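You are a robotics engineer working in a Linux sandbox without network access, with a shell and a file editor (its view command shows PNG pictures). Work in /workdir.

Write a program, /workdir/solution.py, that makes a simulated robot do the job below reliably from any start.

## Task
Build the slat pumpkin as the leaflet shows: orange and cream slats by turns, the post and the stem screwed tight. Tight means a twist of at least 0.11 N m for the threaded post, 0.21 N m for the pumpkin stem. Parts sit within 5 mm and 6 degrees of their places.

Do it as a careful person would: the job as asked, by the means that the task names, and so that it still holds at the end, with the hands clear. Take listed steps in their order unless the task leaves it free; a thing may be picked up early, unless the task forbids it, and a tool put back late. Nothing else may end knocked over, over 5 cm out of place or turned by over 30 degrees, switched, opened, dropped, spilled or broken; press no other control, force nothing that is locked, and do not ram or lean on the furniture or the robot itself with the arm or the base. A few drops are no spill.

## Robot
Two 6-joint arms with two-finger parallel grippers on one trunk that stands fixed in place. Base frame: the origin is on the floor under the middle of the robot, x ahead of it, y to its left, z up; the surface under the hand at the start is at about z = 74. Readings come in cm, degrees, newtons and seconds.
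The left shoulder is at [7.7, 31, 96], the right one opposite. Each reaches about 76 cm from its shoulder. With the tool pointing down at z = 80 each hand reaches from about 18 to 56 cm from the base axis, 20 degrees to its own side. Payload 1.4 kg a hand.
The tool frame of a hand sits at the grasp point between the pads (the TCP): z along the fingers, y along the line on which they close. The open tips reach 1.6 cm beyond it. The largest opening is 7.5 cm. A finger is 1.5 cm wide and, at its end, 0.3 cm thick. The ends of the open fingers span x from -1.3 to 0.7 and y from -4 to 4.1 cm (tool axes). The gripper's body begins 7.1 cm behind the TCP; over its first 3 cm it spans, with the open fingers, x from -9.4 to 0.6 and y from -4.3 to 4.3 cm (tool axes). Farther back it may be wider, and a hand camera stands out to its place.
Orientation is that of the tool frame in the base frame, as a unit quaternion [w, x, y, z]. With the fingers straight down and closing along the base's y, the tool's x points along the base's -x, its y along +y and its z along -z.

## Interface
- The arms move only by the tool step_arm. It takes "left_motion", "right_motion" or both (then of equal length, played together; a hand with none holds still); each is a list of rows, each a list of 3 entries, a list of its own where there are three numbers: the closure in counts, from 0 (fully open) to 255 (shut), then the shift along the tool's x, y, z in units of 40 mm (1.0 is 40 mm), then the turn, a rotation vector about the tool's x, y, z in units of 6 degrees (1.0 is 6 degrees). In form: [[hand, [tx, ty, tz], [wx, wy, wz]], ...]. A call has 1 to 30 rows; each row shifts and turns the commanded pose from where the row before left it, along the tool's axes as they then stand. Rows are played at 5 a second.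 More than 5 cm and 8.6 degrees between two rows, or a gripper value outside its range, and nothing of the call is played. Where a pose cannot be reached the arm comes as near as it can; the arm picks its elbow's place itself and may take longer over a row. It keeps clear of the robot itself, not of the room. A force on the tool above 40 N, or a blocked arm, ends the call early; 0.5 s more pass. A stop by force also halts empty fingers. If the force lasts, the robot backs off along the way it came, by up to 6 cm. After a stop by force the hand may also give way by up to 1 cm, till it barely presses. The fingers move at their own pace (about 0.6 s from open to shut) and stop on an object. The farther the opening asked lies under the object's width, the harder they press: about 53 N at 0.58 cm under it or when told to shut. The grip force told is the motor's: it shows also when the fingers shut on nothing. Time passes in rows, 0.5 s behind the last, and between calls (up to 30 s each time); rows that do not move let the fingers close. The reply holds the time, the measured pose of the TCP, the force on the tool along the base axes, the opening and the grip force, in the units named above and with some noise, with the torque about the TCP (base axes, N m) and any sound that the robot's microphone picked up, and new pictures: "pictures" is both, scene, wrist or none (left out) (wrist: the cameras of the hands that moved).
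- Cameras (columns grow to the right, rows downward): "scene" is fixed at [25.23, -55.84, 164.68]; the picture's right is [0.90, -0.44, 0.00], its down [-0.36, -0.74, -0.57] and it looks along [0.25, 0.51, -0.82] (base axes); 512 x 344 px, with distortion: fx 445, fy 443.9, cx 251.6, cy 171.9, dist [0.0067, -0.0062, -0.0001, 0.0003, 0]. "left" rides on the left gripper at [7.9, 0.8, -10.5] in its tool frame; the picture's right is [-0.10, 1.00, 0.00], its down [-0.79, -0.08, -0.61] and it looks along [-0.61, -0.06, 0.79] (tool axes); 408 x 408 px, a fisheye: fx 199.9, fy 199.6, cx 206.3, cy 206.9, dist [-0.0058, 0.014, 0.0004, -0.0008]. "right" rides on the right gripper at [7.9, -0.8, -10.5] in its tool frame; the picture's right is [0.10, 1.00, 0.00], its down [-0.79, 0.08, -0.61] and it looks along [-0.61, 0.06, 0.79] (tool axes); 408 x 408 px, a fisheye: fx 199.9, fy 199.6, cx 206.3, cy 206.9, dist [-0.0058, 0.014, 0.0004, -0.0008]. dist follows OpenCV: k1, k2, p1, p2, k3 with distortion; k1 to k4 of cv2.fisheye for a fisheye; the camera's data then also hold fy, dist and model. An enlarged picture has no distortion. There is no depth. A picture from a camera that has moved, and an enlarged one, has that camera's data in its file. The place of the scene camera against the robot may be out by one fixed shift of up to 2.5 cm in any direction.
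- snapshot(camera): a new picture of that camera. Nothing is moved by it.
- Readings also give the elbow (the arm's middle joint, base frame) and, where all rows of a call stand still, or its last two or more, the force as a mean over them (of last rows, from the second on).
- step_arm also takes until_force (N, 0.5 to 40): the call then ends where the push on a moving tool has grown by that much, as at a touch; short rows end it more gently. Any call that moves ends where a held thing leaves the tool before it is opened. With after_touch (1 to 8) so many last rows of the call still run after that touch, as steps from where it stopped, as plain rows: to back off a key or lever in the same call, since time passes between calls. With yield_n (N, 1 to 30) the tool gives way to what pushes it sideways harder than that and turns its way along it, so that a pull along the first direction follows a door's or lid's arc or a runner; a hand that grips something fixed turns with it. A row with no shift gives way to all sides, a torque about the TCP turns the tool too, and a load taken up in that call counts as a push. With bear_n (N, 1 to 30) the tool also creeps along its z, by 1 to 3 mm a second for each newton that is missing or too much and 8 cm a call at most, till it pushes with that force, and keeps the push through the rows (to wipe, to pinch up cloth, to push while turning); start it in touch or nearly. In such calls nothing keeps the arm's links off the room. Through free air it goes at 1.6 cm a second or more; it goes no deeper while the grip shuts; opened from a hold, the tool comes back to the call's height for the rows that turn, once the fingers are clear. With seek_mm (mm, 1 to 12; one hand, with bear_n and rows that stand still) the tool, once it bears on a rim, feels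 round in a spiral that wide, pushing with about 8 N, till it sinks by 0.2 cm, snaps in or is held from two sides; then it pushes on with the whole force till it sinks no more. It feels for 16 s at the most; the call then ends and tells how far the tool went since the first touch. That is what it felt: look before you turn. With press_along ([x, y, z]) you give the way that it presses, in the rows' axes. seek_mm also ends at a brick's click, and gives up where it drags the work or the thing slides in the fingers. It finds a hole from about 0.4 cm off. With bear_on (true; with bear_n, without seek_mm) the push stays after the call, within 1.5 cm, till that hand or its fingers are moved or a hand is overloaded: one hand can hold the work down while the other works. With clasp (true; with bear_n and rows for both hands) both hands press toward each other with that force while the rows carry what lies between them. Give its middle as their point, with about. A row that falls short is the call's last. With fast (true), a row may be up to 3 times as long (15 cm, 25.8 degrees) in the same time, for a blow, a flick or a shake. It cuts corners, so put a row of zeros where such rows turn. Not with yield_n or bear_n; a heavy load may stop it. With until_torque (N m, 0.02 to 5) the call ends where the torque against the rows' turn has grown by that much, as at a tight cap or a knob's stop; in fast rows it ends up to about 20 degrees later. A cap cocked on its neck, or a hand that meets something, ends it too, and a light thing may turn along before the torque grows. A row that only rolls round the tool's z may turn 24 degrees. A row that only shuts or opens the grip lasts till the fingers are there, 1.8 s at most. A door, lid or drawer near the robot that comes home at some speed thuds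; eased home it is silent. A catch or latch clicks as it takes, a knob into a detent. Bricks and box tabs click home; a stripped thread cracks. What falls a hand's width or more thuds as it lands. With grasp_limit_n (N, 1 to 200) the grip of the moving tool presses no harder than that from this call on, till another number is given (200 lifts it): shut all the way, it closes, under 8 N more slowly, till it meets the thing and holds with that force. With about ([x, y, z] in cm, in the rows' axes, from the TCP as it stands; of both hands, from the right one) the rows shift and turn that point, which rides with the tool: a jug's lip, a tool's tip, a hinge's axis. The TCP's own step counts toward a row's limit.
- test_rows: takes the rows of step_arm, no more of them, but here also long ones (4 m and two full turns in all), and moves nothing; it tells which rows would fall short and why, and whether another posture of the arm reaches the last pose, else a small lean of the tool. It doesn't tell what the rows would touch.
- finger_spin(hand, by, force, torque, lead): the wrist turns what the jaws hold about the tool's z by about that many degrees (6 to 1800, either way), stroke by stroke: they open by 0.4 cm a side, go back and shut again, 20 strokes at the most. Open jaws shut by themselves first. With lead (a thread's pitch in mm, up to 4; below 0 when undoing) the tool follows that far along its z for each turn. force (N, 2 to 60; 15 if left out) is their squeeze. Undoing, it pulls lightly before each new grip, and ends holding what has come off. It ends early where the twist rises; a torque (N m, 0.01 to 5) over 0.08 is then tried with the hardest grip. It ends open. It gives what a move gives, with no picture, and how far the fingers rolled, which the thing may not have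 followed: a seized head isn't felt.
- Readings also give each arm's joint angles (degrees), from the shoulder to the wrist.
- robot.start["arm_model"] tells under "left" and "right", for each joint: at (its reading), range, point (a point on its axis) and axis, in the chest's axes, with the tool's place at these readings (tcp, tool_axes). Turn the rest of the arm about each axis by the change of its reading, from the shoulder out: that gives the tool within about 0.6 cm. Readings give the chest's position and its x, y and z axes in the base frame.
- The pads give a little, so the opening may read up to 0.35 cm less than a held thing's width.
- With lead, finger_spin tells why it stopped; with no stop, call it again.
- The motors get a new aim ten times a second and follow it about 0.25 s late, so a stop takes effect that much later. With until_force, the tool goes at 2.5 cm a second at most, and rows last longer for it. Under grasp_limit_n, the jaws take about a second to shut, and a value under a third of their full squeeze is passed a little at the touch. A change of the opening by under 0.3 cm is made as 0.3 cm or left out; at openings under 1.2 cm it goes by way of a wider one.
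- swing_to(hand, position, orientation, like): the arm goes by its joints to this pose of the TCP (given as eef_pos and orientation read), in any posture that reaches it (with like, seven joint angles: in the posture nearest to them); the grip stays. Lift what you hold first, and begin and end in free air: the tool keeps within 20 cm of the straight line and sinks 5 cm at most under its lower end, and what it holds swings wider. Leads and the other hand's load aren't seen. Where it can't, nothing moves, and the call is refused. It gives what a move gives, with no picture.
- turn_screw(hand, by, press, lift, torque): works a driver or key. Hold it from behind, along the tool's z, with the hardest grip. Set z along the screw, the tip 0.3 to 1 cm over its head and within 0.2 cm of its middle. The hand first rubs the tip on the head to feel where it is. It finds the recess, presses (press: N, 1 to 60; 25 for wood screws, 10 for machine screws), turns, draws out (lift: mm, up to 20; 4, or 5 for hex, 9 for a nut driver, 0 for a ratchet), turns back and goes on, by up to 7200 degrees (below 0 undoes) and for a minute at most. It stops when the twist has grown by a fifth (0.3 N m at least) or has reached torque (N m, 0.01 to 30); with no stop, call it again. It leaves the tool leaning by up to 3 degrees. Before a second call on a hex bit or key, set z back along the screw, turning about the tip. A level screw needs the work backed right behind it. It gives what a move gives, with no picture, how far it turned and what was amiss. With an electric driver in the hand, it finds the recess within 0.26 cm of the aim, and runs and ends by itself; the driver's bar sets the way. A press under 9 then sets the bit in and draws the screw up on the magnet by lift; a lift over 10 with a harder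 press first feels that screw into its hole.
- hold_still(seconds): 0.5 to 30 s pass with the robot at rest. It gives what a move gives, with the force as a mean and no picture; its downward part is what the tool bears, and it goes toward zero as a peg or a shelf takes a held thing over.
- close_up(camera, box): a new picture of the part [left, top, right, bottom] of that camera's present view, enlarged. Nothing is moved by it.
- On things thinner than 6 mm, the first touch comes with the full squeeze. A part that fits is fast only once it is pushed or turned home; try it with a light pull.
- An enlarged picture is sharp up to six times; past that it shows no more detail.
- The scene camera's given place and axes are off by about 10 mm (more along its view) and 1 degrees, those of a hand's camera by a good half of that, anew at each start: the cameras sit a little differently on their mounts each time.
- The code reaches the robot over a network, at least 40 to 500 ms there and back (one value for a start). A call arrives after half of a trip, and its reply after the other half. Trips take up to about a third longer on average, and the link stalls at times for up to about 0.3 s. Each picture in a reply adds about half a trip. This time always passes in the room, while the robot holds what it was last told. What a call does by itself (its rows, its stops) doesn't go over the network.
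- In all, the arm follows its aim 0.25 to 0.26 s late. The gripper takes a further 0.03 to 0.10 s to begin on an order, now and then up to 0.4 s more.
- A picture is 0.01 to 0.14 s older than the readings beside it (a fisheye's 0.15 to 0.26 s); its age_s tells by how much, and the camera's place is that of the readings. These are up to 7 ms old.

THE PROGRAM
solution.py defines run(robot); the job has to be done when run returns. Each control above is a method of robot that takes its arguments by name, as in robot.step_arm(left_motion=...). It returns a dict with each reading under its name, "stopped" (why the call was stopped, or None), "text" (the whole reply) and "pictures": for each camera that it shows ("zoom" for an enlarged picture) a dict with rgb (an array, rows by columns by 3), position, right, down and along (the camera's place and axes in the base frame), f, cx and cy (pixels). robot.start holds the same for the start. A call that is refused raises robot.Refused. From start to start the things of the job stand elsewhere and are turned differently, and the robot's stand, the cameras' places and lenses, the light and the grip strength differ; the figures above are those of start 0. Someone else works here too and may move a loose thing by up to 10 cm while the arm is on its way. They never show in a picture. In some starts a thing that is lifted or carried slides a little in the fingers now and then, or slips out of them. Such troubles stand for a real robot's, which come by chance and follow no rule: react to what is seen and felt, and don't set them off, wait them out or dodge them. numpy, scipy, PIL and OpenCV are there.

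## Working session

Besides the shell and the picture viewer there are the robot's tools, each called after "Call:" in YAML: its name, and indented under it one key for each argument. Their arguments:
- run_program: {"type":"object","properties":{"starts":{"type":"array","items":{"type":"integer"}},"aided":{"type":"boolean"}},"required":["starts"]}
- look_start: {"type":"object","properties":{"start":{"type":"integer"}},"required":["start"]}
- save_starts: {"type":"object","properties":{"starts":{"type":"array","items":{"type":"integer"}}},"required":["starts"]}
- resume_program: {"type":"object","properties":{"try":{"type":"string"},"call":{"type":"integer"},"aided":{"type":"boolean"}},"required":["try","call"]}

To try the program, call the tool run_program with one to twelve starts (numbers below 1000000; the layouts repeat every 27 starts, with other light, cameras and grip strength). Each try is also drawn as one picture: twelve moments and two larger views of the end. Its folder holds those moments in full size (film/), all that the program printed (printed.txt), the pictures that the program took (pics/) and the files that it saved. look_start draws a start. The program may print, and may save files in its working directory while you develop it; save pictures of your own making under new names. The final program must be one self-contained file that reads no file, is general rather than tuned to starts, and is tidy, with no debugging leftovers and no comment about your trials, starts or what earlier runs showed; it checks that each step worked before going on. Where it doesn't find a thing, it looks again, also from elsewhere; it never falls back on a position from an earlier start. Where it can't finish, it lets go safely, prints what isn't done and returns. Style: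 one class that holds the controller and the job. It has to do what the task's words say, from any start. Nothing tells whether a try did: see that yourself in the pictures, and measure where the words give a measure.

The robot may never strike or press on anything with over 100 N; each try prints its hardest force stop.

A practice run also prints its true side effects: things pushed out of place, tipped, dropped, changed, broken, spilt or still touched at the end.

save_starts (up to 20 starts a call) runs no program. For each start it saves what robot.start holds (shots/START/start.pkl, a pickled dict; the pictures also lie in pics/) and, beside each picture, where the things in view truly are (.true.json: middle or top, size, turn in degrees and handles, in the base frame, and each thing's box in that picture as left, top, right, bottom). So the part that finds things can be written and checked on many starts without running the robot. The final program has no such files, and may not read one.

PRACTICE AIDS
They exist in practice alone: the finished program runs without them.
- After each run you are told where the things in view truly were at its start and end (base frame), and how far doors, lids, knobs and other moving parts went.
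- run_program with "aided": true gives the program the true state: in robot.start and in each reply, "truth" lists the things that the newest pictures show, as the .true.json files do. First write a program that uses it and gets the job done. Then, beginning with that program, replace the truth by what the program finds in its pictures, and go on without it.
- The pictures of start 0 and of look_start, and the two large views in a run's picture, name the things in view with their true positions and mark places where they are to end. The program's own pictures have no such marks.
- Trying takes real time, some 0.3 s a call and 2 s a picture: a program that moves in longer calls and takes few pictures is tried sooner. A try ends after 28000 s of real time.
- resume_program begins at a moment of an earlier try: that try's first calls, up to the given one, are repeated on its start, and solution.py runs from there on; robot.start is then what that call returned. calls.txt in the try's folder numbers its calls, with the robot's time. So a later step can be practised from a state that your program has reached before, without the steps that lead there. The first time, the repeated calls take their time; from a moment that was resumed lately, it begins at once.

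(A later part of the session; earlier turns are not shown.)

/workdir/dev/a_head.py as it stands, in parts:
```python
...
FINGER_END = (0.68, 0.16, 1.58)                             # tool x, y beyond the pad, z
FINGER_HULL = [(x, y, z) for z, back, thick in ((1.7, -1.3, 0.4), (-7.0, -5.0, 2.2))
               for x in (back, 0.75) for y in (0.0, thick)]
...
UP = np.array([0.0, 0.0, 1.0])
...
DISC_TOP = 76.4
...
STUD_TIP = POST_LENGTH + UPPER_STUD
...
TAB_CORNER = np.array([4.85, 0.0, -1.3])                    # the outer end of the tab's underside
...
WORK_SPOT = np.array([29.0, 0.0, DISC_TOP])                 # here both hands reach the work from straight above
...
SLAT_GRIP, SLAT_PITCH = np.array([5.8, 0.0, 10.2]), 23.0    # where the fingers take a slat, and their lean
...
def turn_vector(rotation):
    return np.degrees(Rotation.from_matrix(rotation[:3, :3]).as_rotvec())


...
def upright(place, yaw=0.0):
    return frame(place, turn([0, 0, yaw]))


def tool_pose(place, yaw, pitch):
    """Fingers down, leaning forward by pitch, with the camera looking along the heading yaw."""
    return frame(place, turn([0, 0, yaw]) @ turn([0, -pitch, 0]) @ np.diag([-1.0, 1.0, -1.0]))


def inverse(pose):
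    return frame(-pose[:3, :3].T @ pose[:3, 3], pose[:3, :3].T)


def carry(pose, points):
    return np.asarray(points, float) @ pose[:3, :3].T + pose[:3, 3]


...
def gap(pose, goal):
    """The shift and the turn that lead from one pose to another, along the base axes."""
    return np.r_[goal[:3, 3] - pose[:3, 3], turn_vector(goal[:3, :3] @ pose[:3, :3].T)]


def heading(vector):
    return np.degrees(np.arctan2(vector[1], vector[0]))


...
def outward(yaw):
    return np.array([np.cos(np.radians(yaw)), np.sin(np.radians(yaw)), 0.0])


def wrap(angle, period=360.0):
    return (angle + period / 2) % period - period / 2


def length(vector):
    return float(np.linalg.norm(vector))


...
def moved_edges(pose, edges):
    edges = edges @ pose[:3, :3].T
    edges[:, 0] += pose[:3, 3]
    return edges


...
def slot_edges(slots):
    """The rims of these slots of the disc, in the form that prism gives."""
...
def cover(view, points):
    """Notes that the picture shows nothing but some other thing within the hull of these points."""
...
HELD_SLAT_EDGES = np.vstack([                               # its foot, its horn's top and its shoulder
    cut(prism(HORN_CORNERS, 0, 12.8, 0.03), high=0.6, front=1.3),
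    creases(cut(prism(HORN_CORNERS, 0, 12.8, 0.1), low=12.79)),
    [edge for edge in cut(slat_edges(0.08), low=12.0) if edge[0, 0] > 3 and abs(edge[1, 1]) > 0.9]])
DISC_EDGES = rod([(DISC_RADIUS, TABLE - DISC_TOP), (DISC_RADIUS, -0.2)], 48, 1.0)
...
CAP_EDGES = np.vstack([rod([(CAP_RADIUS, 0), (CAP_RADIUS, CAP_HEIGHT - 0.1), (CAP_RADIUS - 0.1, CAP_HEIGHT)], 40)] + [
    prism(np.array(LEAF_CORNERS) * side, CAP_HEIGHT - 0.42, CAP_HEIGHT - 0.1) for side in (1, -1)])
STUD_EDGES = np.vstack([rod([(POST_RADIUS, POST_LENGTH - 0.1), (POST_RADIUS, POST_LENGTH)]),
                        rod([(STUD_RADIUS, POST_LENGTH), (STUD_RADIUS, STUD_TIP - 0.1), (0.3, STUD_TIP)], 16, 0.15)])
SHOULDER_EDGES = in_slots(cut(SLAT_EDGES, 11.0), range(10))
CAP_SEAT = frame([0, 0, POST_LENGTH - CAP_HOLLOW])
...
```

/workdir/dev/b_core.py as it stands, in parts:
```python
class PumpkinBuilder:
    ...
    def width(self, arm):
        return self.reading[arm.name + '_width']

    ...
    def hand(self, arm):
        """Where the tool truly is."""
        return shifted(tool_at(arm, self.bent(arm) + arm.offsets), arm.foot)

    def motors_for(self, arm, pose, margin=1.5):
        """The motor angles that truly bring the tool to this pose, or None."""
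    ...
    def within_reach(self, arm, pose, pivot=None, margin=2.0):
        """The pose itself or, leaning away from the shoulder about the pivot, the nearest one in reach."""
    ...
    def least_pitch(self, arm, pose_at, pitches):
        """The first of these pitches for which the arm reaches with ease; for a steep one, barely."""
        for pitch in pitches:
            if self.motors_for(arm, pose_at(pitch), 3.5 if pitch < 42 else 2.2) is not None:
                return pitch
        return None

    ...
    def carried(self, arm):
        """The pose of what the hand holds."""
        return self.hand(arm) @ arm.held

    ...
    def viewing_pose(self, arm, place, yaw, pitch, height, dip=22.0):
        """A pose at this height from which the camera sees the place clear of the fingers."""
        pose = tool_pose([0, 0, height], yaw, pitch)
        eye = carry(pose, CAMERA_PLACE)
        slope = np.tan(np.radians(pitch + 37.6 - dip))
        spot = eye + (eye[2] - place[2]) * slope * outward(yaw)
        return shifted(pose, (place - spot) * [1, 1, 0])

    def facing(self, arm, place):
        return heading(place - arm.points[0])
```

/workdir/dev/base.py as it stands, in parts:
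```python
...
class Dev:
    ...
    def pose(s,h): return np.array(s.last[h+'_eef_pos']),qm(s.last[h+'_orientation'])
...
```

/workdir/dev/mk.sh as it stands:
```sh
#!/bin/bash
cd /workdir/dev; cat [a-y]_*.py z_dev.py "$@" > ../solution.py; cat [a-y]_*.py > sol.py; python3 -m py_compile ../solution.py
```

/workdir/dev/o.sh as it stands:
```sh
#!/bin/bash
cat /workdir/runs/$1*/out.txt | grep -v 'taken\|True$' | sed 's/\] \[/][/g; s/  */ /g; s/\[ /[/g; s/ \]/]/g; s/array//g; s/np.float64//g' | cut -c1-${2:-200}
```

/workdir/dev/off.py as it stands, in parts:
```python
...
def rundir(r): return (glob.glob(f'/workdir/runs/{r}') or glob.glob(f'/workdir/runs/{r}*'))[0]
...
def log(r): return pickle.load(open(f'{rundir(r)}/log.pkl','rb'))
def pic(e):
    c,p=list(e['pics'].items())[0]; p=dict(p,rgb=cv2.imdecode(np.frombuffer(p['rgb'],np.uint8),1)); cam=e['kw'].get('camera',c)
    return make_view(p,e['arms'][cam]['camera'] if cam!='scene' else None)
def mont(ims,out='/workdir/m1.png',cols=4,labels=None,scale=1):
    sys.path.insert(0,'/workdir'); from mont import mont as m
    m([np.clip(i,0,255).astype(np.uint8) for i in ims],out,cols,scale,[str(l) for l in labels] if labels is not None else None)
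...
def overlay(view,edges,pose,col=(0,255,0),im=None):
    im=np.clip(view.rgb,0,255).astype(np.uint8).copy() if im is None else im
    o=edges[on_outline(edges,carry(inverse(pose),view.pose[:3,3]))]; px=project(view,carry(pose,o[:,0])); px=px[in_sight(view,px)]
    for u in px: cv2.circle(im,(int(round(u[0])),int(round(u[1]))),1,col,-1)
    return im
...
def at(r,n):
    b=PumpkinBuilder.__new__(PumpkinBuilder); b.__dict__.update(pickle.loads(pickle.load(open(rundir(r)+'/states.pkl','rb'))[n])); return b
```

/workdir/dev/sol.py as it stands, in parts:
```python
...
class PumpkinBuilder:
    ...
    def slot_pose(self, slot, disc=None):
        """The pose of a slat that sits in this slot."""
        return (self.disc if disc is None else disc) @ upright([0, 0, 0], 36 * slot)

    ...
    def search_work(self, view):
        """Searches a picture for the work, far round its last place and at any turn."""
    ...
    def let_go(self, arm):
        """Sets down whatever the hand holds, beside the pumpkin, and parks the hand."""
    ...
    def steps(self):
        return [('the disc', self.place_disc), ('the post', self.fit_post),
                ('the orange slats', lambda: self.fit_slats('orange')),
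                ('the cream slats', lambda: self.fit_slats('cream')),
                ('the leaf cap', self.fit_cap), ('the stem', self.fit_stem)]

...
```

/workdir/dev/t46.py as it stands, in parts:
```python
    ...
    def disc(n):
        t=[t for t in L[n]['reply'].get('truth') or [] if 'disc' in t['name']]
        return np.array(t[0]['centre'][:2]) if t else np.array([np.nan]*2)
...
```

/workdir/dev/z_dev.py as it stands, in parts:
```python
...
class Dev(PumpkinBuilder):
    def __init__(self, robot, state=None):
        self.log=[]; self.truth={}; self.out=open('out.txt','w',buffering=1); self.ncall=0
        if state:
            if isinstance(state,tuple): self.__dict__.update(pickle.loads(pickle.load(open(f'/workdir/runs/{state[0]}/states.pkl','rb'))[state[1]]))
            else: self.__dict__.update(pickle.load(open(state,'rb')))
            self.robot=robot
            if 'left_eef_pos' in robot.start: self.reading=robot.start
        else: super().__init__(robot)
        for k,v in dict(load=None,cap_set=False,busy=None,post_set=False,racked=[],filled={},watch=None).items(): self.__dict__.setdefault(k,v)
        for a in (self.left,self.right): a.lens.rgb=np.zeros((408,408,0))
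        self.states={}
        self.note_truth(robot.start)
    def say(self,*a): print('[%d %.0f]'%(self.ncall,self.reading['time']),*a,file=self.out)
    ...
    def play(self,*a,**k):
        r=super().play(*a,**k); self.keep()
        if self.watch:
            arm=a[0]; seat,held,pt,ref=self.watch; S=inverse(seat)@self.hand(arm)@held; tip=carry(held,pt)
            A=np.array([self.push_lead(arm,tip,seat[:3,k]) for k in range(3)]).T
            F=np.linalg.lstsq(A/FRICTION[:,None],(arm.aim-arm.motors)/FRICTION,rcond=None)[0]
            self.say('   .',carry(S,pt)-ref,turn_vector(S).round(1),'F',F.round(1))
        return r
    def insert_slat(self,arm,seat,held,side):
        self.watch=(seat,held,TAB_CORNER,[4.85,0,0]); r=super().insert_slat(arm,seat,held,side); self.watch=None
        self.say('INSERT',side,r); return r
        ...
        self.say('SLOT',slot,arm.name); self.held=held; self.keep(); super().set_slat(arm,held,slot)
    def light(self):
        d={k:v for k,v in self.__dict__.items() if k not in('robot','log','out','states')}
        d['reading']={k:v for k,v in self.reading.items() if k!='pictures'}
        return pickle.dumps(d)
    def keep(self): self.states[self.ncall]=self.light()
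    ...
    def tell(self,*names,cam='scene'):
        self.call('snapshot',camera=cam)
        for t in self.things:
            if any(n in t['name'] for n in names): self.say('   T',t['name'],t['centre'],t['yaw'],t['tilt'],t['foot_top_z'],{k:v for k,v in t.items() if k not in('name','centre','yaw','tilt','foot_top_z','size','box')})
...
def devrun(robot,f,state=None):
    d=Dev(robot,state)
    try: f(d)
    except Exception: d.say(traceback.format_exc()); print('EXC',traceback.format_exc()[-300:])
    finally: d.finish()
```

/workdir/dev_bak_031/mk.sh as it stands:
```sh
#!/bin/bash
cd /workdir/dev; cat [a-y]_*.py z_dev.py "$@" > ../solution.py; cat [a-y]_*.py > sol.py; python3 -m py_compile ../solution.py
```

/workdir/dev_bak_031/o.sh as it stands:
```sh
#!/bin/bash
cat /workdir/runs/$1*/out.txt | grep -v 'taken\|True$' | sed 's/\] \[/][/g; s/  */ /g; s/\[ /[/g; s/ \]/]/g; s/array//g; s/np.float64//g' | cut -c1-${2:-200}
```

```bash
cd /workdir/dev; python3 - <<'E'
s=open('z_dev.py').read()
old=s[s.index("    def insert_slat("):s.index("    def light(self):")]
s=s.replace(old,'''    def insert_slat(self,arm,seat,side):
        self.watch=(seat,arm.held,TAB_CORNER,[4.85,0,0]); r=super().insert_slat(arm,seat,side); self.watch=None
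        self.say('INSERT',side,r); return r
    def sight_held_slat(self,arm):
        held=arm.held; super().sight_held_slat(arm); h=arm.held; D=inverse(held)@h; P=self.carried(arm); C=np.array([5.22,0,5.75]); tr=''
        ts=[t for t in getattr(self,'things',[]) if 'slat' in t['name']]
        if ts: t=min(ts,key=lambda t:length(np.array(t['centre'])-carry(P,C))); tr=('T',carry(inverse(P),t['centre'])-C,t['tilt'],round(np.degrees(np.arccos(P[2,2]))))
        self.say('held',h is not held,'tab',carry(D,TAB_CORNER)-TAB_CORNER,turn_vector(D)[1].round(1),*tr); self.log[-1]['fit2']=(HELD_SLAT_EDGES,P); self.log[-1]['held0']=held; self.keep()
    def sight_slots(self,view,*a):
        p=super().sight_slots(view,*a); self.log[-1]['fit']=('slots',p); self.log[-1]['hidden']=np.packbits(view.hidden)
        self.say('disc',None if p is None else (p[:3,3],turn_vector(p))); return p
    def sight_top(self,view,*a):
        p=super().sight_top(view,*a); self.log[-1]['fit']=(moved_edges(CAP_SEAT,CAP_EDGES) if self.cap_set else np.vstack([SHOULDER_EDGES,STUD_EDGES]),p); self.log[-1]['hidden']=np.packbits(view.hidden)
        self.say('top',None if p is None else (carry(p,[0,0,STUD_TIP]),turn_vector(p))); return p
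    def sight_part(self,arm,part,pose,doubt):
        p=super().sight_part(arm,part,pose,doubt); self.log[-1]['fit']=(part.shown,p); self.say('part',part.name,None if p is None else (p[:3,3],turn_vector(p))); return p
    def twist(self,arm,place,press):
        t=super().twist(arm,place,press); self.say('twist',press,np.array(t),self.disc[:2,3],'z',self.hand(arm)[2,3].round(2),self.width(arm)); return t
    def set_on_stud(self,arm,part,yaw):
        self.pk=True; super().set_on_stud(arm,part,yaw); self.pk=None; self.say('ONSTUD',part.name)
    def peck(self,arm,pose,rise,sink):
        super().peck(arm,pose,rise,sink)
        if getattr(self,'pk',None): self.say('peck',self.carried(arm)[:3,3],'aimed',(pose@arm.held)[:3,3])
    def sight_mating(self,arm,part):
        held=arm.held
        try: seat=super().sight_mating(arm,part)
        finally:
            P=self.carried(arm); D=inverse(held)@arm.held; self.say('held',part.name,arm.held is not held,D[:3,3],turn_vector(D)); self.log[-1]['fit2']=(part.in_hand,P); self.log[-1]['held0']=held
        tr=''
        t=[v for k,v in self.truth.items() if part.name in k]; q=self.truth.get('slotted disc')
        if t and q: tr=('T',np.array(t[0]['centre'][:2])-q['centre'][:2],t[0]['tilt'],t[0]['foot_top_z'][0])
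        self.say('mate miss',P[:3,3]-seat,'mid',(carry(P,[0,0,part.edges[:,0,2].max()/2])-seat)[:2],'lean',np.degrees(P[:2,2]),*tr); return seat
    def grip_part(self,part,pose,arm,yaw,pitch):
        h=super().grip_part(part,pose,arm,yaw,pitch); self.say('GRIP',part.name,arm.name,round(yaw),pitch,self.width(arm),h and carry(arm.held,[0,0,part.grip])); return h
    def drag_disc(self,arm):
        r=super().drag_disc(arm); self.say('DRAG',r,self.disc[:3,3]); return r
    def pull_cap(self,pose):
        self.say('PULL',pose[:3,3]); super().pull_cap(pose)
    def find_work(self):
        self.say('FINDWORK',self.disc[:3,3]); super().find_work(); self.say('FOUND',self.disc[:3,3])
    def move_work(self,arm,yaw):
        self.say('MOVE',arm.name,self.disc[:2,3],round(heading(self.disc[:3,0])),'to',round(wrap(yaw))); super().move_work(arm,yaw); self.say('MOVED',self.disc[:2,3],round(heading(self.disc[:3,0])))
    def sight_disc(self,arm,doubt):
        p=super().sight_disc(arm,doubt); self.log[-1]['fit']=('slots',p); self.say('sd',arm.name,None if p is None else p[:3,3]); return p
    def pick_slat(self,slat):
        h=super().pick_slat(slat); self.say('PICKED',slat.arm.name,slat.colour,round(slat.redness,2),slat.pose[:3,3],self.width(slat.arm),h and carry(slat.arm.held,SLAT_GRIP)); return h
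    def set_slat(self,arm,slot):
        self.say('SLOT',slot,arm.name,round(heading(self.slot_pose(slot)[:3,0]))); self.keep(); super().set_slat(arm,slot)
''')
s=s.replace("dict(load=None,cap_set=False,busy=None,post_set=False,racked=[],filled={},watch=None)","dict(watch=None)")
s=s.replace("        for a in (self.left,self.right): a.lens.rgb=np.zeros((408,408,0))","        self.filled=set(self.filled)\n        for a in (self.left,self.right): a.lens.rgb=np.zeros((408,408,0)); a.__dict__.setdefault('load',None); a.__dict__.setdefault('held',None)")
s=s.replace("carry(held,pt)","carry(held,pt)")
open('z_dev.py','w').write(s)
E
cat > e23.py <<'E'
def job(d,first=0):
    for name,step in d.steps()[first:]:
        d.say('STEP',name); d.keep(); step()
        if d.robot.start.get('truth'): d.tell('disc','post')
    d.let_go(d.busy); print('done')
def run(robot): devrun(robot,job)
E
./mk.sh e23.py; cat > t62.py <<'E'
from off import *
import time
for r in ('031_start6','031_start1','031_start12'):
    b=at(r,230)
    for arm in (b.left,b.right):
        bad=[]
        for x in (42,50,59):
            for y in (0,6,12):
                stud=np.array([x,y*arm.side,DISC_TOP+0.2]); yaw=b.facing(arm,stud)
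                g=lambda pitch,up=0,st=stud: tool_pose(st+0.25*outward(yaw)+up*UP-tool_pose([0,0,0],yaw,pitch)[:3,:3]@FINGER_END,yaw,pitch)
                p=b.least_pitch(arm,lambda p:g(p,4),range(16,56,2))
                if b.motors_for(arm,g(p,0,WORK_SPOT),2) is None or b.motors_for(arm,g(p,4,WORK_SPOT),2) is None: bad.append((x,y,p))
        views = ((-45, 20, 97), (0, 30, 88), (-50, 10, 90), (-100, 12, 93), (10, 5, 87), (60, 15, 89), (100, 12, 92)); lean=[]
        for s,p,h in views:
            P=b.viewing_pose(arm,WORK_SPOT,b.facing(arm,WORK_SPOT)+s*arm.side,p,h)
            try: lean.append(round(length(gap(P,b.within_reach(arm,P))[3:])))
            except RuntimeError: lean.append(None)
        print(r,arm.name,'drag bad',bad,'views',lean)
r='031_start1'; L={e['n']:e for e in log(r)}; rng=np.random.default_rng(1)
for l in list(open(rundir(r)+'/out.txt')):
    if '] INSERT' in l and 'True' in l:
        n0=int(l.split()[0][1:]); n=[k for k in L if k>n0 and L[k]['control']=='close_up'][0]; b=at(r,n); v=pic(L[n]); b.filled=set(b.filled); arm=b.busy
        if len(b.filled) not in (1,3,5,8,10): continue
        for side in (1,-1): cover(v,carry(b.hand(arm),[[x,side*(b.width(arm)/2+y),z] for x,y,z in FINGER_HULL]))
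        d0=b.disc; b.disc=upright(d0[:3,3]+[*rng.uniform(-7,7,2),0],heading(d0[:3,0])+rng.uniform(-25,25)); t=time.time()
        try: b.search_work(v); print(len(b.filled),gap(d0,b.disc)[[0,1,5]],round(time.time()-t))
        except LookupError: print(len(b.filled),'lost',gap(d0,b.disc)[[0,1,5]])
E
python3 t62.py
```

```text
031_start6 left drag bad [] views [0, 0, 0, 0, 0, 0, 0]
031_start6 right drag bad [] views [0, 0, 0, 0, 0, 0, 0]
031_start1 left drag bad [] views [0, 0, 0, 0, 0, 0, 0]
031_start1 right drag bad [] views [0, 0, 0, 0, 0, 0, 0]
031_start12 left drag bad [] views [0, 0, 0, 0, 0, 0, 0]
031_start12 right drag bad [] views [0, 0, 0, 0, 0, 0, 0]
1 [-0.32  0.81 -1.81] 3
3 [-0.14  0.61  1.92] 3
5 [-0.75 -0.25  1.7 ] 3
8 [-0.19 -0.54  1.77] 4
10 [0.06 0.15 0.3 ] 4
```

Call:
run_program:
  starts: [6,12,16,3,26,17]
  aided: true

```text
start 6: the program ran to its end; ended at 1635 s after 897 calls; force stops 0; side effects: none; picture: runs/033_start6/film.png
truly, at the start (base frame, cm): slotted disc middle [43.0, 1.2, 75.8], turned -70.0 degrees; orange pumpkin slat middle [50.5, 28.7, 81.7], turned 0.0 degrees; cream pumpkin slat middle [50.5, 24.6, 81.7], turned 0.0 degrees; orange pumpkin slat middle [50.5, -26.4, 81.7], turned 0.0 degrees; cream pumpkin slat middle [50.5, 16.4, 81.7], turned 0.0 degrees; orange pumpkin slat middle [50.5, 20.5, 81.7], turned 0.0 degrees; cream pumpkin slat middle [50.5, -22.3, 81.7], turned 0.0 degrees; orange pumpkin slat middle [50.5, 12.3, 81.7], turned 0.0 degrees; cream pumpkin slat middle [50.5, -38.7, 81.7], turned 0.0 degrees; orange pumpkin slat middle [50.5, -34.6, 81.7], turned 0.0 degrees; cream pumpkin slat middle [50.5, -30.5, 81.7], turned 0.0 degrees; leaf cap middle [72.0, -34.8,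 75.1], turned 134.0 degrees; threaded post middle [62.5, 15.0, 82.2], turned -90.0 degrees; pumpkin stem middle [64.7, -4.6, 76.4], turned 166.0 degrees; bow tie joiner middle [45.5, 41.9, 75.6], turned -90.0 degrees; bow tie joiner middle [45.5, 48.3, 75.6], turned -90.0 degrees
truly, at the end (base frame, cm): slotted disc middle [27.6, -0.3, 75.8], turned 130.0 degrees; orange pumpkin slat middle [24.2, 3.7, 82.1], turned 130.0 degrees; cream pumpkin slat middle [32.4, 1.6, 82.1], turned 22.0 degrees; orange pumpkin slat middle [22.7, -2.3, 82.1], turned -158.0 degrees; cream pumpkin slat middle [30.9, -4.3, 82.1], turned -50.0 degrees; orange pumpkin slat middle [30.4, 4.1, 82.1], turned 58.0 degrees; cream pumpkin slat middle [27.2, 4.9, 82.1], turned 94.0 degrees; orange pumpkin slat middle [32.6, -1.6, 82.1], turned -13.0 degrees; cream pumpkin slat middle [24.8, -4.7, 82.1], turned -123.0 degrees; orange pumpkin slat middle [27.9, -5.5, 82.1], turned -86.0 degrees; cream pumpkin slat middle [22.5, 1.0, 82.1], turned 166.0 degrees; leaf cap middle [27.6, -0.3, 89.5], turned -51.0 degrees; threaded post middle [27.6, -0.3, 84.1], turned 120.0 degrees; pumpkin stem middle [27.6, -0.3, 93.0], turned -36.0 degrees; bow tie joiner middle [45.5, 41.9, 75.6], turned -90.0 degrees; bow tie joiner middle [45.5, 48.3, 75.6], turned -90.0 degrees
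done

start 12: the program ran to its end; ended at 1427 s after 856 calls; force stops 0; side effects: none; picture: runs/033_start12/film.png
truly, at the start (base frame, cm): slotted disc middle [46.5, 8.1, 75.8], turned -18.0 degrees; orange pumpkin slat middle [50.5, 38.7, 81.7], turned 0.0 degrees; cream pumpkin slat middle [50.5, 34.6, 81.7], turned 0.0 degrees; orange pumpkin slat middle [50.5, -16.4, 81.7], turned 0.0 degrees; cream pumpkin slat middle [50.5, 26.4, 81.7], turned 0.0 degrees; orange pumpkin slat middle [50.5, 30.5, 81.7], turned 0.0 degrees; cream pumpkin slat middle [50.5, -12.3, 81.7], turned 0.0 degrees; orange pumpkin slat middle [50.5, 22.3, 81.7], turned 0.0 degrees; cream pumpkin slat middle [50.5, -28.7, 81.7], turned 0.0 degrees; orange pumpkin slat middle [50.5, -24.6, 81.7], turned 0.0 degrees; cream pumpkin slat middle [50.5, -20.5, 81.7], turned 0.0 degrees; leaf cap middle [63.2, -3.1, 75.1], turned 117.0 degrees; threaded post middle [62.5, 25.0, 82.2], turned -90.0 degrees; pumpkin stem middle [63.3, 14.4, 76.4], turned 31.0 degrees; cone pick middle [22.5, -61.5, 78.1], turned -90.0 degrees; rose pick middle [30.8, -61.4, 77.0], turned -90.0 degrees
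truly, at the end (base frame, cm): slotted disc middle [28.8, 0.9, 75.8], turned 134.0 degrees; orange pumpkin slat middle [26.4, -3.7, 82.1], turned -117.0 degrees; cream pumpkin slat middle [24.1, -1.4, 82.1], turned -154.0 degrees; orange pumpkin slat middle [32.5, -2.9, 82.1], turned -46.0 degrees; cream pumpkin slat middle [25.1, 4.6, 82.1], turned 135.0 degrees; orange pumpkin slat middle [23.7, 1.8, 82.1], turned 171.0 degrees; cream pumpkin slat middle [29.5, -4.3, 82.1], turned -81.0 degrees; orange pumpkin slat middle [28.0, 6.1, 82.1], turned 99.0 degrees; cream pumpkin slat middle [31.2, 5.5, 82.1], turned 62.0 degrees; orange pumpkin slat middle [33.5, 3.2, 82.1], turned 26.0 degrees; cream pumpkin slat middle [33.9, 0.0, 82.1], turned -10.0 degrees; leaf cap middle [28.8, 1.0, 89.5], turned 26.0 degrees; threaded post middle [28.8, 0.9, 84.1], turned 70.0 degrees; pumpkin stem middle [28.8, 0.9, 93.0], turned -56.0 degrees; cone pick middle [22.5, -61.5, 78.1], turned -90.0 degrees; rose pick middle [30.8, -61.4, 77.0], turned -90.0 degrees
done

start 16: the program ran to its end; ended at 938 s after 607 calls; force stops 0; side effects: none; picture: runs/033_start16/film.png
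truly, at the start (base frame, cm): slotted disc middle [51.2, 4.4, 75.8], turned 180.0 degrees; orange pumpkin slat middle [50.5, 38.7, 81.7], turned 0.0 degrees; cream pumpkin slat middle [50.5, 34.6, 81.7], turned 0.0 degrees; orange pumpkin slat middle [50.5, -16.4, 81.7], turned 0.0 degrees; cream pumpkin slat middle [50.5, 26.4, 81.7], turned 0.0 degrees; orange pumpkin slat middle [50.5, 30.5, 81.7], turned 0.0 degrees; cream pumpkin slat middle [50.5, -12.3, 81.7], turned 0.0 degrees; orange pumpkin slat middle [50.5, 22.3, 81.7], turned 0.0 degrees; cream pumpkin slat middle [50.5, -28.7, 81.7], turned 0.0 degrees; orange pumpkin slat middle [50.5, -24.6, 81.7], turned 0.0 degrees; cream pumpkin slat middle [50.5, -20.5, 81.7], turned 0.0 degrees; leaf cap middle [65.4, -4.0, 75.1], turned -110.0 degrees; threaded post middle [62.5, 25.0, 82.2], turned -90.0 degrees; pumpkin stem middle [57.5, 17.2, 76.4], turned 177.0 degrees; cone pick middle [22.5, -61.5, 78.1], turned -90.0 degrees; rose pick middle [30.8, -61.4, 77.0], turned -90.0 degrees
truly, at the end (base frame, cm): slotted disc middle [28.7, -0.4, 75.8], turned -141.0 degrees; orange pumpkin slat middle [33.1, -3.2, 82.1], turned -33.0 degrees; cream pumpkin slat middle [34.0, -13.0, 78.1], turned -69.0 degrees; orange pumpkin slat middle [32.8, 2.9, 82.1], turned 39.0 degrees; cream pumpkin slat middle [24.6, -3.6, 82.1], turned -141.0 degrees; orange pumpkin slat middle [27.3, -5.4, 82.1], turned -105.0 degrees; cream pumpkin slat middle [34.0, -0.1, 82.1], turned 2.0 degrees; orange pumpkin slat middle [23.5, -0.6, 82.1], turned -178.0 degrees; cream pumpkin slat middle [24.4, 2.5, 82.1], turned 146.0 degrees; orange pumpkin slat middle [26.9, 4.5, 82.1], turned 110.0 degrees; cream pumpkin slat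 middle [30.1, 4.7, 82.1], turned 75.0 degrees; leaf cap middle [65.4, -4.0, 75.1], turned -110.0 degrees; threaded post middle [28.7, -0.4, 84.1], turned -39.0 degrees; pumpkin stem middle [57.5, 17.2, 76.4], turned 177.0 degrees; cone pick middle [22.5, -61.5, 78.1], turned -90.0 degrees; rose pick middle [30.8, -61.4, 77.0], turned -90.0 degrees
EXC lf.check_slat, arm, slot)
    ~~~~~~~~~~~~^^^^^^^^^^^^^^^^^^^^^^^^^^^^
  File "solution.py", line 1128, in persist
    return action(*arguments)
  File "solution.py", line 1523, in check_slat
    raise RuntimeError('a slat does not stand in its slot')
RuntimeError: a slat does not stand in its slot

start 3: the program ran to its end; ended at 886 s after 465 calls; force stops 0; side effects: none; picture: runs/033_start3/film.png
truly, at the start (base frame, cm): slotted disc middle [49.1, -3.8, 75.8], turned -23.0 degrees; orange pumpkin slat middle [50.5, 28.7, 81.7], turned 0.0 degrees; cream pumpkin slat middle [50.5, 24.6, 81.7], turned 0.0 degrees; orange pumpkin slat middle [50.5, -26.4, 81.7], turned 0.0 degrees; cream pumpkin slat middle [50.5, 16.4, 81.7], turned 0.0 degrees; orange pumpkin slat middle [50.5, 20.5, 81.7], turned 0.0 degrees; cream pumpkin slat middle [50.5, -22.3, 81.7], turned 0.0 degrees; orange pumpkin slat middle [50.5, 12.3, 81.7], turned 0.0 degrees; cream pumpkin slat middle [50.5, -38.7, 81.7], turned 0.0 degrees; orange pumpkin slat middle [50.5, -34.6, 81.7], turned 0.0 degrees; cream pumpkin slat middle [50.5, -30.5, 81.7], turned 0.0 degrees; leaf cap middle [63.0, -24.6, 75.1], turned -63.0 degrees; threaded post middle [62.5, 15.0, 82.2], turned -90.0 degrees; pumpkin stem middle [65.1, -13.3, 76.4], turned -94.0 degrees; bow tie joiner middle [45.5, 41.9, 75.6], turned -90.0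 degrees; bow tie joiner middle [45.5, 48.3, 75.6], turned -90.0 degrees
truly, at the end (base frame, cm): slotted disc middle [27.0, -0.2, 75.8], turned -134.0 degrees; orange pumpkin slat middle [32.2, 0.7, 82.1], turned 10.0 degrees; cream pumpkin slat middle [50.5, 24.6, 81.7], turned 0.0 degrees; orange pumpkin slat middle [27.7, 4.9, 82.1], turned 82.0 degrees; cream pumpkin slat middle [50.5, 16.4, 81.7], turned 0.0 degrees; orange pumpkin slat middle [29.5, -4.8, 82.1], turned -61.0 degrees; cream pumpkin slat middle [50.5, -22.3, 81.7], turned 0.0 degrees; orange pumpkin slat middle [23.4, -4.1, 82.1], turned -133.0 degrees; cream pumpkin slat middle [50.5, -38.7, 81.7], turned 0.0 degrees; orange pumpkin slat middle [20.5, 9.4, 75.7], turned -177.0 degrees; cream pumpkin slat middle [50.5, -30.5, 81.7], turned 0.0 degrees; leaf cap middle [63.0, -24.6, 75.1], turned -63.0 degrees; threaded post middle [27.0, -0.2, 84.1], turned 177.0 degrees; pumpkin stem middle [65.1, -13.3, 76.4], turned -94.0 degrees; bow tie joiner middle [45.5, 41.9, 75.6], turned -90.0 degrees; bow tie joiner middle [45.5, 48.3, 75.6], turned -90.0 degrees
EXC lf.check_slat, arm, slot)
    ~~~~~~~~~~~~^^^^^^^^^^^^^^^^^^^^^^^^^^^^
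  File "solution.py", line 1128, in persist
    return action(*arguments)
  File "solution.py", line 1523, in check_slat
    raise RuntimeError('a slat does not stand in its slot')
RuntimeError: a slat does not stand in its slot

start 26: the program ran to its end; ended at 861 s after 529 calls; force stops 0; side effects: none; picture: runs/033_start26/film.png
truly, at the start (base frame, cm): slotted disc middle [45.8, 3.0, 75.8], turned -136.0 degrees; orange pumpkin slat middle [50.5, 38.7, 81.7], turned 0.0 degrees; cream pumpkin slat middle [50.5, 34.6, 81.7], turned 0.0 degrees; orange pumpkin slat middle [50.5, -16.4, 81.7], turned 0.0 degrees; cream pumpkin slat middle [50.5, 26.4, 81.7], turned 0.0 degrees; orange pumpkin slat middle [50.5, 30.5, 81.7], turned 0.0 degrees; cream pumpkin slat middle [50.5, -12.3, 81.7], turned 0.0 degrees; orange pumpkin slat middle [50.5, 22.3, 81.7], turned 0.0 degrees; cream pumpkin slat middle [50.5, -28.7, 81.7], turned 0.0 degrees; orange pumpkin slat middle [50.5, -24.6, 81.7], turned 0.0 degrees; cream pumpkin slat middle [50.5, -20.5, 81.7], turned 0.0 degrees; leaf cap middle [65.9, -1.7, 75.1], turned 93.0 degrees; threaded post middle [62.5, 25.0, 82.2], turned -90.0 degrees; pumpkin stem middle [62.9, 14.9, 76.4], turned -73.0 degrees; cone pick middle [22.5, -61.5, 78.1], turned -90.0 degrees; rose pick middle [30.8, -61.4, 77.0], turned -90.0 degrees
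truly, at the end (base frame, cm): slotted disc middle [28.9, -0.3, 75.8], turned 72.0 degrees; orange pumpkin slat middle [33.1, -3.4, 82.1], turned -36.0 degrees; cream pumpkin slat middle [50.5, 34.6, 81.7], turned 0.0 degrees; orange pumpkin slat middle [33.1, 2.8, 82.1], turned 36.0 degrees; cream pumpkin slat middle [50.5, 26.4, 81.7], turned 0.0 degrees; orange pumpkin slat middle [27.2, -5.2, 82.1], turned -108.0 degrees; cream pumpkin slat middle [34.1, -0.3, 82.1], turned 0.0 degrees; orange pumpkin slat middle [23.7, -0.2, 82.1], turned 180.0 degrees; cream pumpkin slat middle [50.5, -28.7, 81.7], turned 0.0 degrees; orange pumpkin slat middle [27.3, 4.7, 82.1], turned 107.0 degrees; cream pumpkin slat middle [39.2, 31.3, 78.1], turned -109.0 degrees; leaf cap middle [65.9, -1.7, 75.1], turned 93.0 degrees; threaded post middle [28.9, -0.3, 84.1], turned 131.0 degrees; pumpkin stem middle [62.9, 14.9, 76.4], turned -73.0 degrees; bow tie joiner middle [45.5, 51.9, 75.6], turned -90.0 degrees; bow tie joiner middle [45.5, 58.3, 75.6], turned -90.0 degrees
EXC lf.check_slat, arm, slot)
    ~~~~~~~~~~~~^^^^^^^^^^^^^^^^^^^^^^^^^^^^
  File "solution.py", line 1128, in persist
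    return action(*arguments)
  File "solution.py", line 1523, in check_slat
    raise RuntimeError('a slat does not stand in its slot')
RuntimeError: a slat does not stand in its slot

start 17: the program ran to its end; ended at 1497 s after 911 calls; force stops 0; side effects: none; picture: runs/033_start17/film.png
truly, at the start (base frame, cm): slotted disc middle [55.1, 4.9, 75.8], turned 91.0 degrees; orange pumpkin slat middle [50.5, 38.7, 81.7], turned 0.0 degrees; cream pumpkin slat middle [50.5, 34.6, 81.7], turned 0.0 degrees; orange pumpkin slat middle [50.5, -16.4, 81.7], turned 0.0 degrees; cream pumpkin slat middle [50.5, 26.4, 81.7], turned 0.0 degrees; orange pumpkin slat middle [50.5, 30.5, 81.7], turned 0.0 degrees; cream pumpkin slat middle [50.5, -12.3, 81.7], turned 0.0 degrees; orange pumpkin slat middle [50.5, 22.3, 81.7], turned 0.0 degrees; cream pumpkin slat middle [50.5, -28.7, 81.7], turned 0.0 degrees; orange pumpkin slat middle [50.5, -24.6, 81.7], turned 0.0 degrees; cream pumpkin slat middle [50.5, -20.5, 81.7], turned 0.0 degrees; leaf cap middle [63.3, -22.3, 75.1], turned 100.0 degrees; threaded post middle [62.5, 25.0, 82.2], turned -90.0 degrees; pumpkin stem middle [55.9, 17.9, 76.4], turned 76.0 degrees; cone pick middle [22.5, -61.5, 78.1], turned -90.0 degrees; rose pick middle [30.8, -61.4, 77.0], turned -90.0 degrees
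truly, at the end (base frame, cm): slotted disc middle [28.9, 1.4, 75.8], turned 143.0 degrees; orange pumpkin slat middle [33.1, -1.7, 82.1], turned -36.0 degrees; cream pumpkin slat middle [24.6, -1.6, 82.1], turned -145.0 degrees; orange pumpkin slat middle [33.1, 4.4, 82.1], turned 35.0 degrees; cream pumpkin slat middle [24.7, 4.6, 82.1], turned 144.0 degrees; orange pumpkin slat middle [27.2, -3.5, 82.1], turned -109.0 degrees; cream pumpkin slat middle [30.4, -3.5, 82.1], turned -73.0 degrees; orange pumpkin slat middle [23.7, 1.5, 82.1], turned 179.0 degrees; cream pumpkin slat middle [30.6, 6.4, 82.1], turned 70.0 degrees; orange pumpkin slat middle [27.4, 6.4, 82.1], turned 107.0 degrees; cream pumpkin slat middle [34.1, 1.4, 82.1], turned -1.0 degrees; leaf cap middle [28.8, 1.4, 89.5], turned 143.0 degrees; threaded post middle [28.9, 1.4, 84.1], turned -23.0 degrees; pumpkin stem middle [28.9, 1.4, 93.0], turned 0.0 degrees; cone pick middle [22.5, -61.5, 78.1], turned -90.0 degrees; rose pick middle [30.8, -61.4, 77.0], turned -90.0 degrees
done
```

```bash
cd /workdir/dev; for s in 16 3 26; do echo == $s; ./o.sh 033_start$s 150 | grep -n 'PICKED' | tail -1 | cut -d: -f1 > /tmp/n; ./o.sh 033_start$s 150 | tail -n +$(cat /tmp/n) | grep -v '^ \|File\|Traceback' | head -70; done
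```

```text
== 16
[578 892] PICKED left cream 0.25 [45.44 35.27 76.] 0.51 [-0.03 0. 0.01]
[578 892] SLOT 8 left -69
[580 896] held True tab [0.71 -0.08 -0.05] -4.1 T [0.23 -0.05 -0.36] 5 10
[581 896] disc (([28.54, -0.35, 76.47]), ([-0.02, 0. , 2.81]))
[583 899] disc (([28.43, -0.11, 76.34]), ([0.01, 0.01, 2.64]))
[584 902] . [0.37 0.4 1.26][5.9 9.4 0.4] F [0.1 -0.1 1.5]
[585 903] . [0.38 0.35 0.48][6.2 9.1 0.1] F [-0. 0.2 0.6]
[586 904] . [0.38 0.32 1.12][6.3 8.4 0.1] F [-1. -0.7 0.8]
[587 906] . [0.44 0.41 0.19][6.5 8.1 0.4] F [-0.6 0.4 -3.9]
[588 908] . [0.24 0.3 1.3][6.5 7.7 -0.] F [-1.2 -0.8 1.5]
[589 910] . [0.42 0.38 0.39][6.8 7.3 0.3] F [-0.9 0.3 -4.1]
[590 911] . [0.16 0.16 1.48][6.5 6.8 0.3] F [-1.6 -1.1 2.5]
[591 914] . [0.36 0.24 0.59][6.7 6.3 0.6] F [-1.3 0.2 -3.]
[592 915] . [0.19 0.13 2.31][6.5 6.3 -0.] F [-1.5 -0.7 2.]
[593 918] . [0.33 0.32 1.16][6.9 5.5 0.5] F [-1.6 0. -2.8]
[594 919] . [0.35 -0.07 0.92][6.7 5.7 0.3] F [-1.3 -0.8 -3.4]
[595 921] . [0.48 -0.21 0.46][6.2 5.6 0.3] F [-0.1 -0.6 -3.]
[596 922] . [1.62 -0.09 1.53][-0.4 6.9 -0.2] F [0.1 -0.4 -1.7]
[597 926] . [0.32 0.32 0.71][0.4 -0.5 -0.4] F [1.3 -0.1 -3.6]
[598 927] . [0.26 0.33 0.69][0.2 -0.7 -0.3] F [0.5 -0.2 -4.5]
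[605 934] top (([28.51, -0.14, 91.68]), ([-0.13, 0.03, 2.55]))
[607 937] top (([28.47, -0.18, 91.67]), ([0.09, -0.02, 2.57]))
RuntimeError: a slat does not stand in its slot

== 3
[414 802] PICKED right orange 1.36 [45.18 -35.02 76.] 0.5 [-0.14 0. -0.13]
[414 802] SLOT 4 right 152
[416 808] held True tab [-0.27 0.02 0.2] -1.0 T [0.34 0.04 -0.44] 11 10
[417 808] disc (([27.56, 1.37, 76.53]), ([0.29, 0.25, 8.1]))
[419 812] disc (([27.33, 1.43, 76.54]), ([0.45, 0.26, 8.28]))
[420 815] . [-0.16 0.19 1.23][-5.5 10.2 0.3] F [0.2 -0.3 0.1]
[421 817] . [0.01 -0.14 0.62][-6. 9.8 0.1] F [-0.4 -1.2 -4.8]
[422 818] . [-0.37 -0.13 1.3][-6. 10.4 0.2] F [-0.1 0.4 2.]
[423 820] . [-0.13 -0.25 0.15][-6.2 9.9 0.] F [-0.6 -1.9 -7.1]
[424 822] . [0.04 -0.14 0.11][-6.1 9.6 -0.1] F [-0.4 -0.8 -7.8]
[425 823] . [0.05 -0.07 0.09][-5.9 9.5 -0.3] F [-0.2 -0.3 -7.6]
[426 824] > right hand out of reach, approached as far as the arm can: row 1 (row 1: the arm would meet the robot's body; short by 0.3 cm and 1.0 degr
[426 824] . [0.05 -0.06 0.09][-5.9 9.5 -0.3] F [0. 0. 0.]
[427 825] > right hand out of reach, approached as far as the arm can: row 1 (row 1: the arm would meet the robot's body; short by 2.0 cm and 4.0 degr
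[427 825] . [0.05 -0.06 0.09][-5.9 9.5 -0.3] F [0. 0. 0.]
[428 826] > right hand out of reach, approached as far as the arm can: row 1 (row 1: the arm would meet the robot's body; short by 2.3 cm and 5.0 degr
[428 826] . [0.05 -0.05 0.08][-5.9 9.5 -0.3] F [0. 0. 0.]
[429 828] > right hand out of reach, approached as far as the arm can: row 1 (row 1: the arm would meet the robot's body; short by 2.6 cm and 6.0 degr
[429 828] . [0.04 -0.04 0.08][-5.9 9.5 -0.3] F [0. 0. 0.]
[430 828] > right hand out of reach, approached as far as the arm can: row 1 (row 1: the arm would meet the robot's body; short by 0.9 cm and 2.0 degr
[430 828] . [0.04 -0.04 0.08][-5.9 9.5 -0.3] F [0. 0. 0.]
[431 830] > right hand out of reach, approached as far as the arm can: row 1 (row 1: the arm would meet the robot's body; short by 1.4 cm and 7.0 degr
[431 830] . [0.04 -0.01 0.06][-5.9 9.5 -0.4] F [0. 0. 0.]
[432 831] > right hand out of reach, approached as far as the arm can: row 1 (row 1: the arm would meet the robot's body; short by 1.2 cm and 4.0 degr
[432 831] . [0. 0.07 0.03][-5.8 9.6 -0.3] F [0. 0. 0.]
[433 832] > right hand out of reach, approached as far as the arm can: row 2 (row 2: the arm would meet the robot's body; short by 0.4 cm and 1.0 degr
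[433 832] . [-0.08 0.41 -0.51][-5.1 9.8 -0.2] F [0. 0. 0.]
[433 832] INSERT 1 False
[438 839] held True tab [-0.04 -0.01 0.09] -0.3 T [0.39 -0.04 -0.53] 11 8
[439 839] disc (([26.84, -0.1 , 76.55]), ([0.29, 0.1 , 10.]))
[441 844] disc (([26.4 , -0.05, 76.48]), ([0.48, 0.35, 10.08]))
[442 846] . [-0.22 1.31 1.11][-3.6 10. -0.4] F [0.1 -1.2 -0.4]
[443 848] . [-0.26 0.11 0.32][-5.3 10. 0.3] F [-0.4 -0.9 -2.3]
[444 849] . [-0.22 -0.5 1.23][-5.8 10.1 0.1] F [0.4 1. 4.]
[445 852] . [0.19 -0.39 0.33][-5.6 9.4 0.2] F [-0.6 -2.5 -7.9]
[446 853] . [-0.3 -0.27 2.14][-5.5 9.8 0.4] F [-0.6 -1. -1.6]
[447 856] . [-0.38 -0.27 0.55][-5.5 9.8 0.2] F [-1. -2.4 -7.1]
[448 857] . [-0.36 -0.26 2.75][-5.7 9.9 0.2] F [-0.1 -0.6 -0.4]
[449 860] . [-0.35 -0.14 0.93][-5.6 9.9 -0.1] F [-0.7 -2. -6.]
[450 861] . [-0.32 -0.36 3.4][-5.4 10. 0.] F [0.2 -0.4 0.6]
[451 864] . [-0.14 -0.3 1.84][-5.8 9.9 0.1] F [-0.8 -2.1 -6.3]
[452 865] . [-0.12 1.11 1.32][-3.6 9.9 -0.5] F [-0.5 -1.2 -6.1]
[453 867] . [0.06 1.24 1.15][-3.3 9.6 -0.4] F [0.8 -1.5 -7.]
[454 869] . [0.64 1.7 3.23][1.4 7.6 0.3] F [0.5 -0.4 -5.1]
[455 872] . [0.92 1.37 1.98][1.4 -1.4 0.1] F [0.6 -1.5 -8.1]
[456 874] . [0.6 1.87 1.51][2.3 -1.4 -0.] F [0.1 -1.2 -7.6]
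[463 882] disc (([26.86, -0.11, 76.56]), ([0.02, 0.03, 9.96]))
[465 886] disc (([26.85, -0.11, 76.55]), ([0.01, 0.04, 9.95]))
RuntimeError: a slat does not stand in its slot

== 26
[501 818] PICKED right cream 0.18 [45.18 -20.93 76.] 0.5 [-0.05 0. 0.01]
[501 818] SLOT 3 right 72
[503 821] held True tab [0.2 -0.02 0.01] -0.7 T [0.33 -0.15 -0.22] 6 7
[504 821] disc (([28.65, -0.34, 76.5]), ([0.06, 0.02, -35.92]))
[506 825] disc (([28.76, -0.03, 76.44]), ([0.08, 0.01, -36.08]))
[507 827] . [-0.61 -0.15 0.44][-5.3 10.8 -0.2] F [1. 0.3 5.1]
[508 828] . [-0.09 -0.5 0.78][-6.3 9.9 0.] F [0.4 -0.3 -0.8]
[509 829] . [-0.16 -0.14 1.5][-6.1 9.6 -0.4] F [-0.1 0.6 0.2]
[510 831] . [0.69 -0.28 0.73][-6.5 8.4 0.] F [-0.5 -0.6 -6.9]
[511 832] . [-0.14 -0.08 2.69][-6.5 8.4 -0.2] F [-0.8 0.1 -3.1]
[512 835] . [-0.16 -0.19 1.42][-6.6 8.5 0.1] F [-0.5 -0.6 -7.1]
[513 836] . [-0.02 -0.05 4.22][-6.4 8.5 0.] F [-0.4 -0. -2.9]
[514 839] . [-0.2 -0.04 2.84][-6.5 8.6 0.2] F [-0.7 -1. -8.8]
[515 841] . [-0.28 0.01 6.52][-6.3 8.9 -0.] F [-0.8 -0.2 -4.2]
[516 843] . [-0.27 -0.08 5.27][-6.3 8.8 0.2] F [-0.2 -0.7 -5.3]
[517 844] . [0.03 0.75 5.1][-4.9 8.3 0.8] F [-0. -0.1 -5.2]
[518 846] . [1.89 0.37 4.96][-5.3 5.2 0.6] F [0.3 -0.1 -4.]
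[519 848] . [2.75 0.77 10.53][-0.4 3.1 0.6] F [-0.1 -0.1 -7.6]
[520 852] . [1.37 0.43 8.8][-0.4 -1.9 0.8] F [0.6 -0.1 -3.9]
[521 853] . [0.88 0.38 8.59][-0.3 -1.2 0.6] F [0.1 0.1 -4.7]
[523 855] > heard: thud
[527 859] disc (([28.47, -0.77, 76.31]), ([-0.02, 0. , -36.18]))
[529 861] disc (([28.55, -0.39, 76.41]), ([-0.01, 0.01, -35.9]))
RuntimeError: a slat does not stand in its slot
```

```bash
cd /workdir/dev; cat t40.py; python3 t40.py 033_start26 503 512 right; echo; python3 t40.py 033_start16 582 590 left
```

```text
from off import *
import sys
r=sys.argv[1]; a,b=int(sys.argv[2]),int(sys.argv[3]); n=sys.argv[4]; names=sys.argv[5:] or ['post','disc']
for e in log(r):
    if a<=e['n']<=b and 'time' in e['reply']:
        R=e['reply']; H=e['arms'][n]['hand']
        t=' '.join(f"{x['name'][-4:]} {x['centre']} y{x['yaw']} t{x['tilt']} {x['foot_top_z'][0]}" for x in R.get('truth') or [] if any(k in x['name'] for k in names))
        print(e['n'],len(e['kw'].get(n+'_motion',[])),H[:3,3],'yaw',round(heading(H[:3,2]-H[:3,0])),'p',round(np.degrees(np.arccos(-H[2,2]))),'w',R[n+'_width'],'F',R[n+'_force'],'Mz',R[n+'_moment'][2],R['stopped'] or '',t)
505 10 [32.14 10.12 89.44] yaw 72 p 12 w 0.5 F [1.6, 1.4, 1.4] Mz 0.02  disc [28.9, -0.3, 75.8] y72.0 t0 74.0 post [28.9, -0.3, 84.1] y131.0 t0 76.4
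507 7 [30.13  7.11 87.95] yaw 69 p 12 w 0.5 F [-0.8, -3.4, -3.4] Mz -0.02  disc [28.9, -0.3, 75.8] y72.0 t0 74.0 post [28.9, -0.3, 84.1] y131.0 t0 76.4
508 2 [30.36  7.39 88.31] yaw 68 p 14 w 0.5 F [0.7, 0.1, -1.1] Mz 0.01  disc [28.9, -0.3, 75.8] y72.0 t0 74.0 post [28.9, -0.3, 84.1] y131.0 t0 76.4
509 1 [30.04  7.36 89.06] yaw 68 p 14 w 0.5 F [1.7, 0.9, -2.3] Mz 0.0  disc [28.9, -0.3, 75.8] y72.0 t0 74.0 post [28.9, -0.3, 84.1] y131.0 t0 76.4
510 8 [30.27  7.93 88.33] yaw 68 p 15 w 0.5 F [0.3, 0.9, 1.0] Mz -0.04  disc [28.9, -0.3, 75.8] y72.0 t0 74.0 post [28.9, -0.3, 84.1] y131.0 t0 76.4
511 3 [29.83  7.19 90.29] yaw 68 p 15 w 0.5 F [2.5, 5.7, 0.9] Mz 0.0  disc [28.9, -0.3, 75.8] y72.0 t0 74.0 post [28.9, -0.3, 84.1] y131.0 t0 76.4
512 10 [29.91  7.15 89.02] yaw 69 p 15 w 0.5 F [0.3, -0.1, 2.2] Mz -0.02  disc [28.9, -0.3, 75.8] y72.0 t0 74.0 post [28.9, -0.3, 84.1] y131.0 t0 76.4

582 10 [ 32.59 -10.5   88.91] yaw -68 p 8 w 0.51 F [2.4, -3.7, 0.9] Mz 0.0  disc [28.8, -0.5, 75.8] y-141.0 t0 74.0 post [28.8, -0.5, 84.1] y-39.0 t0 76.4
584 9 [30.59 -7.97 88.72] yaw -65 p 11 w 0.51 F [3.1, -5.5, 0.6] Mz -0.01  disc [28.8, -0.5, 75.8] y-141.0 t0 74.0 post [28.8, -0.5, 84.1] y-39.0 t0 76.4
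585 5 [30.47 -7.98 87.94] yaw -65 p 12 w 0.51 F [1.2, -2.7, -1.0] Mz 0.04  disc [28.8, -0.5, 75.8] y-141.0 t0 74.0 post [28.8, -0.5, 84.1] y-39.0 t0 76.4
586 2 [30.36 -7.86 88.62] yaw -65 p 12 w 0.51 F [6.8, -11.4, -0.2] Mz 0.02  disc [28.8, -0.5, 75.8] y-141.0 t0 74.0 post [28.7, -0.5, 84.1] y-39.0 t0 76.4
587 9 [30.42 -7.85 87.7 ] yaw -65 p 13 w 0.51 F [0.0, -1.4, 3.1] Mz 0.01  disc [28.8, -0.5, 75.8] y-141.0 t0 74.0 post [28.8, -0.5, 84.1] y-39.0 t0 76.4
588 3 [30.22 -7.62 88.83] yaw -65 p 13 w 0.51 F [3.1, -5.3, -1.1] Mz 0.03  disc [28.8, -0.5, 75.8] y-141.0 t0 74.0 post [28.7, -0.5, 84.1] y-39.0 t0 76.4
589 9 [30.27 -7.7  87.93] yaw -65 p 14 w 0.51 F [0.1, -1.7, 1.7] Mz -0.05  disc [28.7, -0.5, 75.8] y-141.0 t0 74.0 post [28.7, -0.5, 84.1] y-39.0 t0 76.4
590 3 [30.   -7.44 89.04] yaw -65 p 14 w 0.51 F [3.4, -5.8, -1.5] Mz 0.0  disc [28.7, -0.4, 75.8] y-141.0 t0 74.0 post [28.7, -0.4, 84.1] y-39.0 t0 76.4
```

```bash
cd /workdir/dev; cat > t63.py <<'E'
from off import *
import sys
ims=[];lab=[]
for a in sys.argv[1:]:
    r,ns=a.split(':'); L={e['n']:e for e in log(r)}
    for n in map(int,ns.split(',')):
        e=L[n]; v=pic(e); im=np.clip(v.rgb*1.15,0,255).astype(np.uint8)
        if 'fit' in e and e['fit'][1] is not None:
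            k,p=e['fit']; overlay(v,np.vstack([slot_edges(range(10)),DISC_EDGES]) if isinstance(k,str) else k,p,im=im)
        if 'fit2' in e:
            E,P=e['fit2']; hand=e['arms'][e['kw']['camera']]['hand']
            if 'held0' in e: overlay(v,E,hand@e['held0'],(255,0,0),im)
            overlay(v,E,P,(0,255,255),im)
        ims.append(im); lab.append(f'{r[4:]} {n}')
mont(ims,cols=3,labels=lab)
E
python3 t63.py 033_start16:580,583 033_start26:503,506 033_start3:416,419
```

```text
(no output)
```

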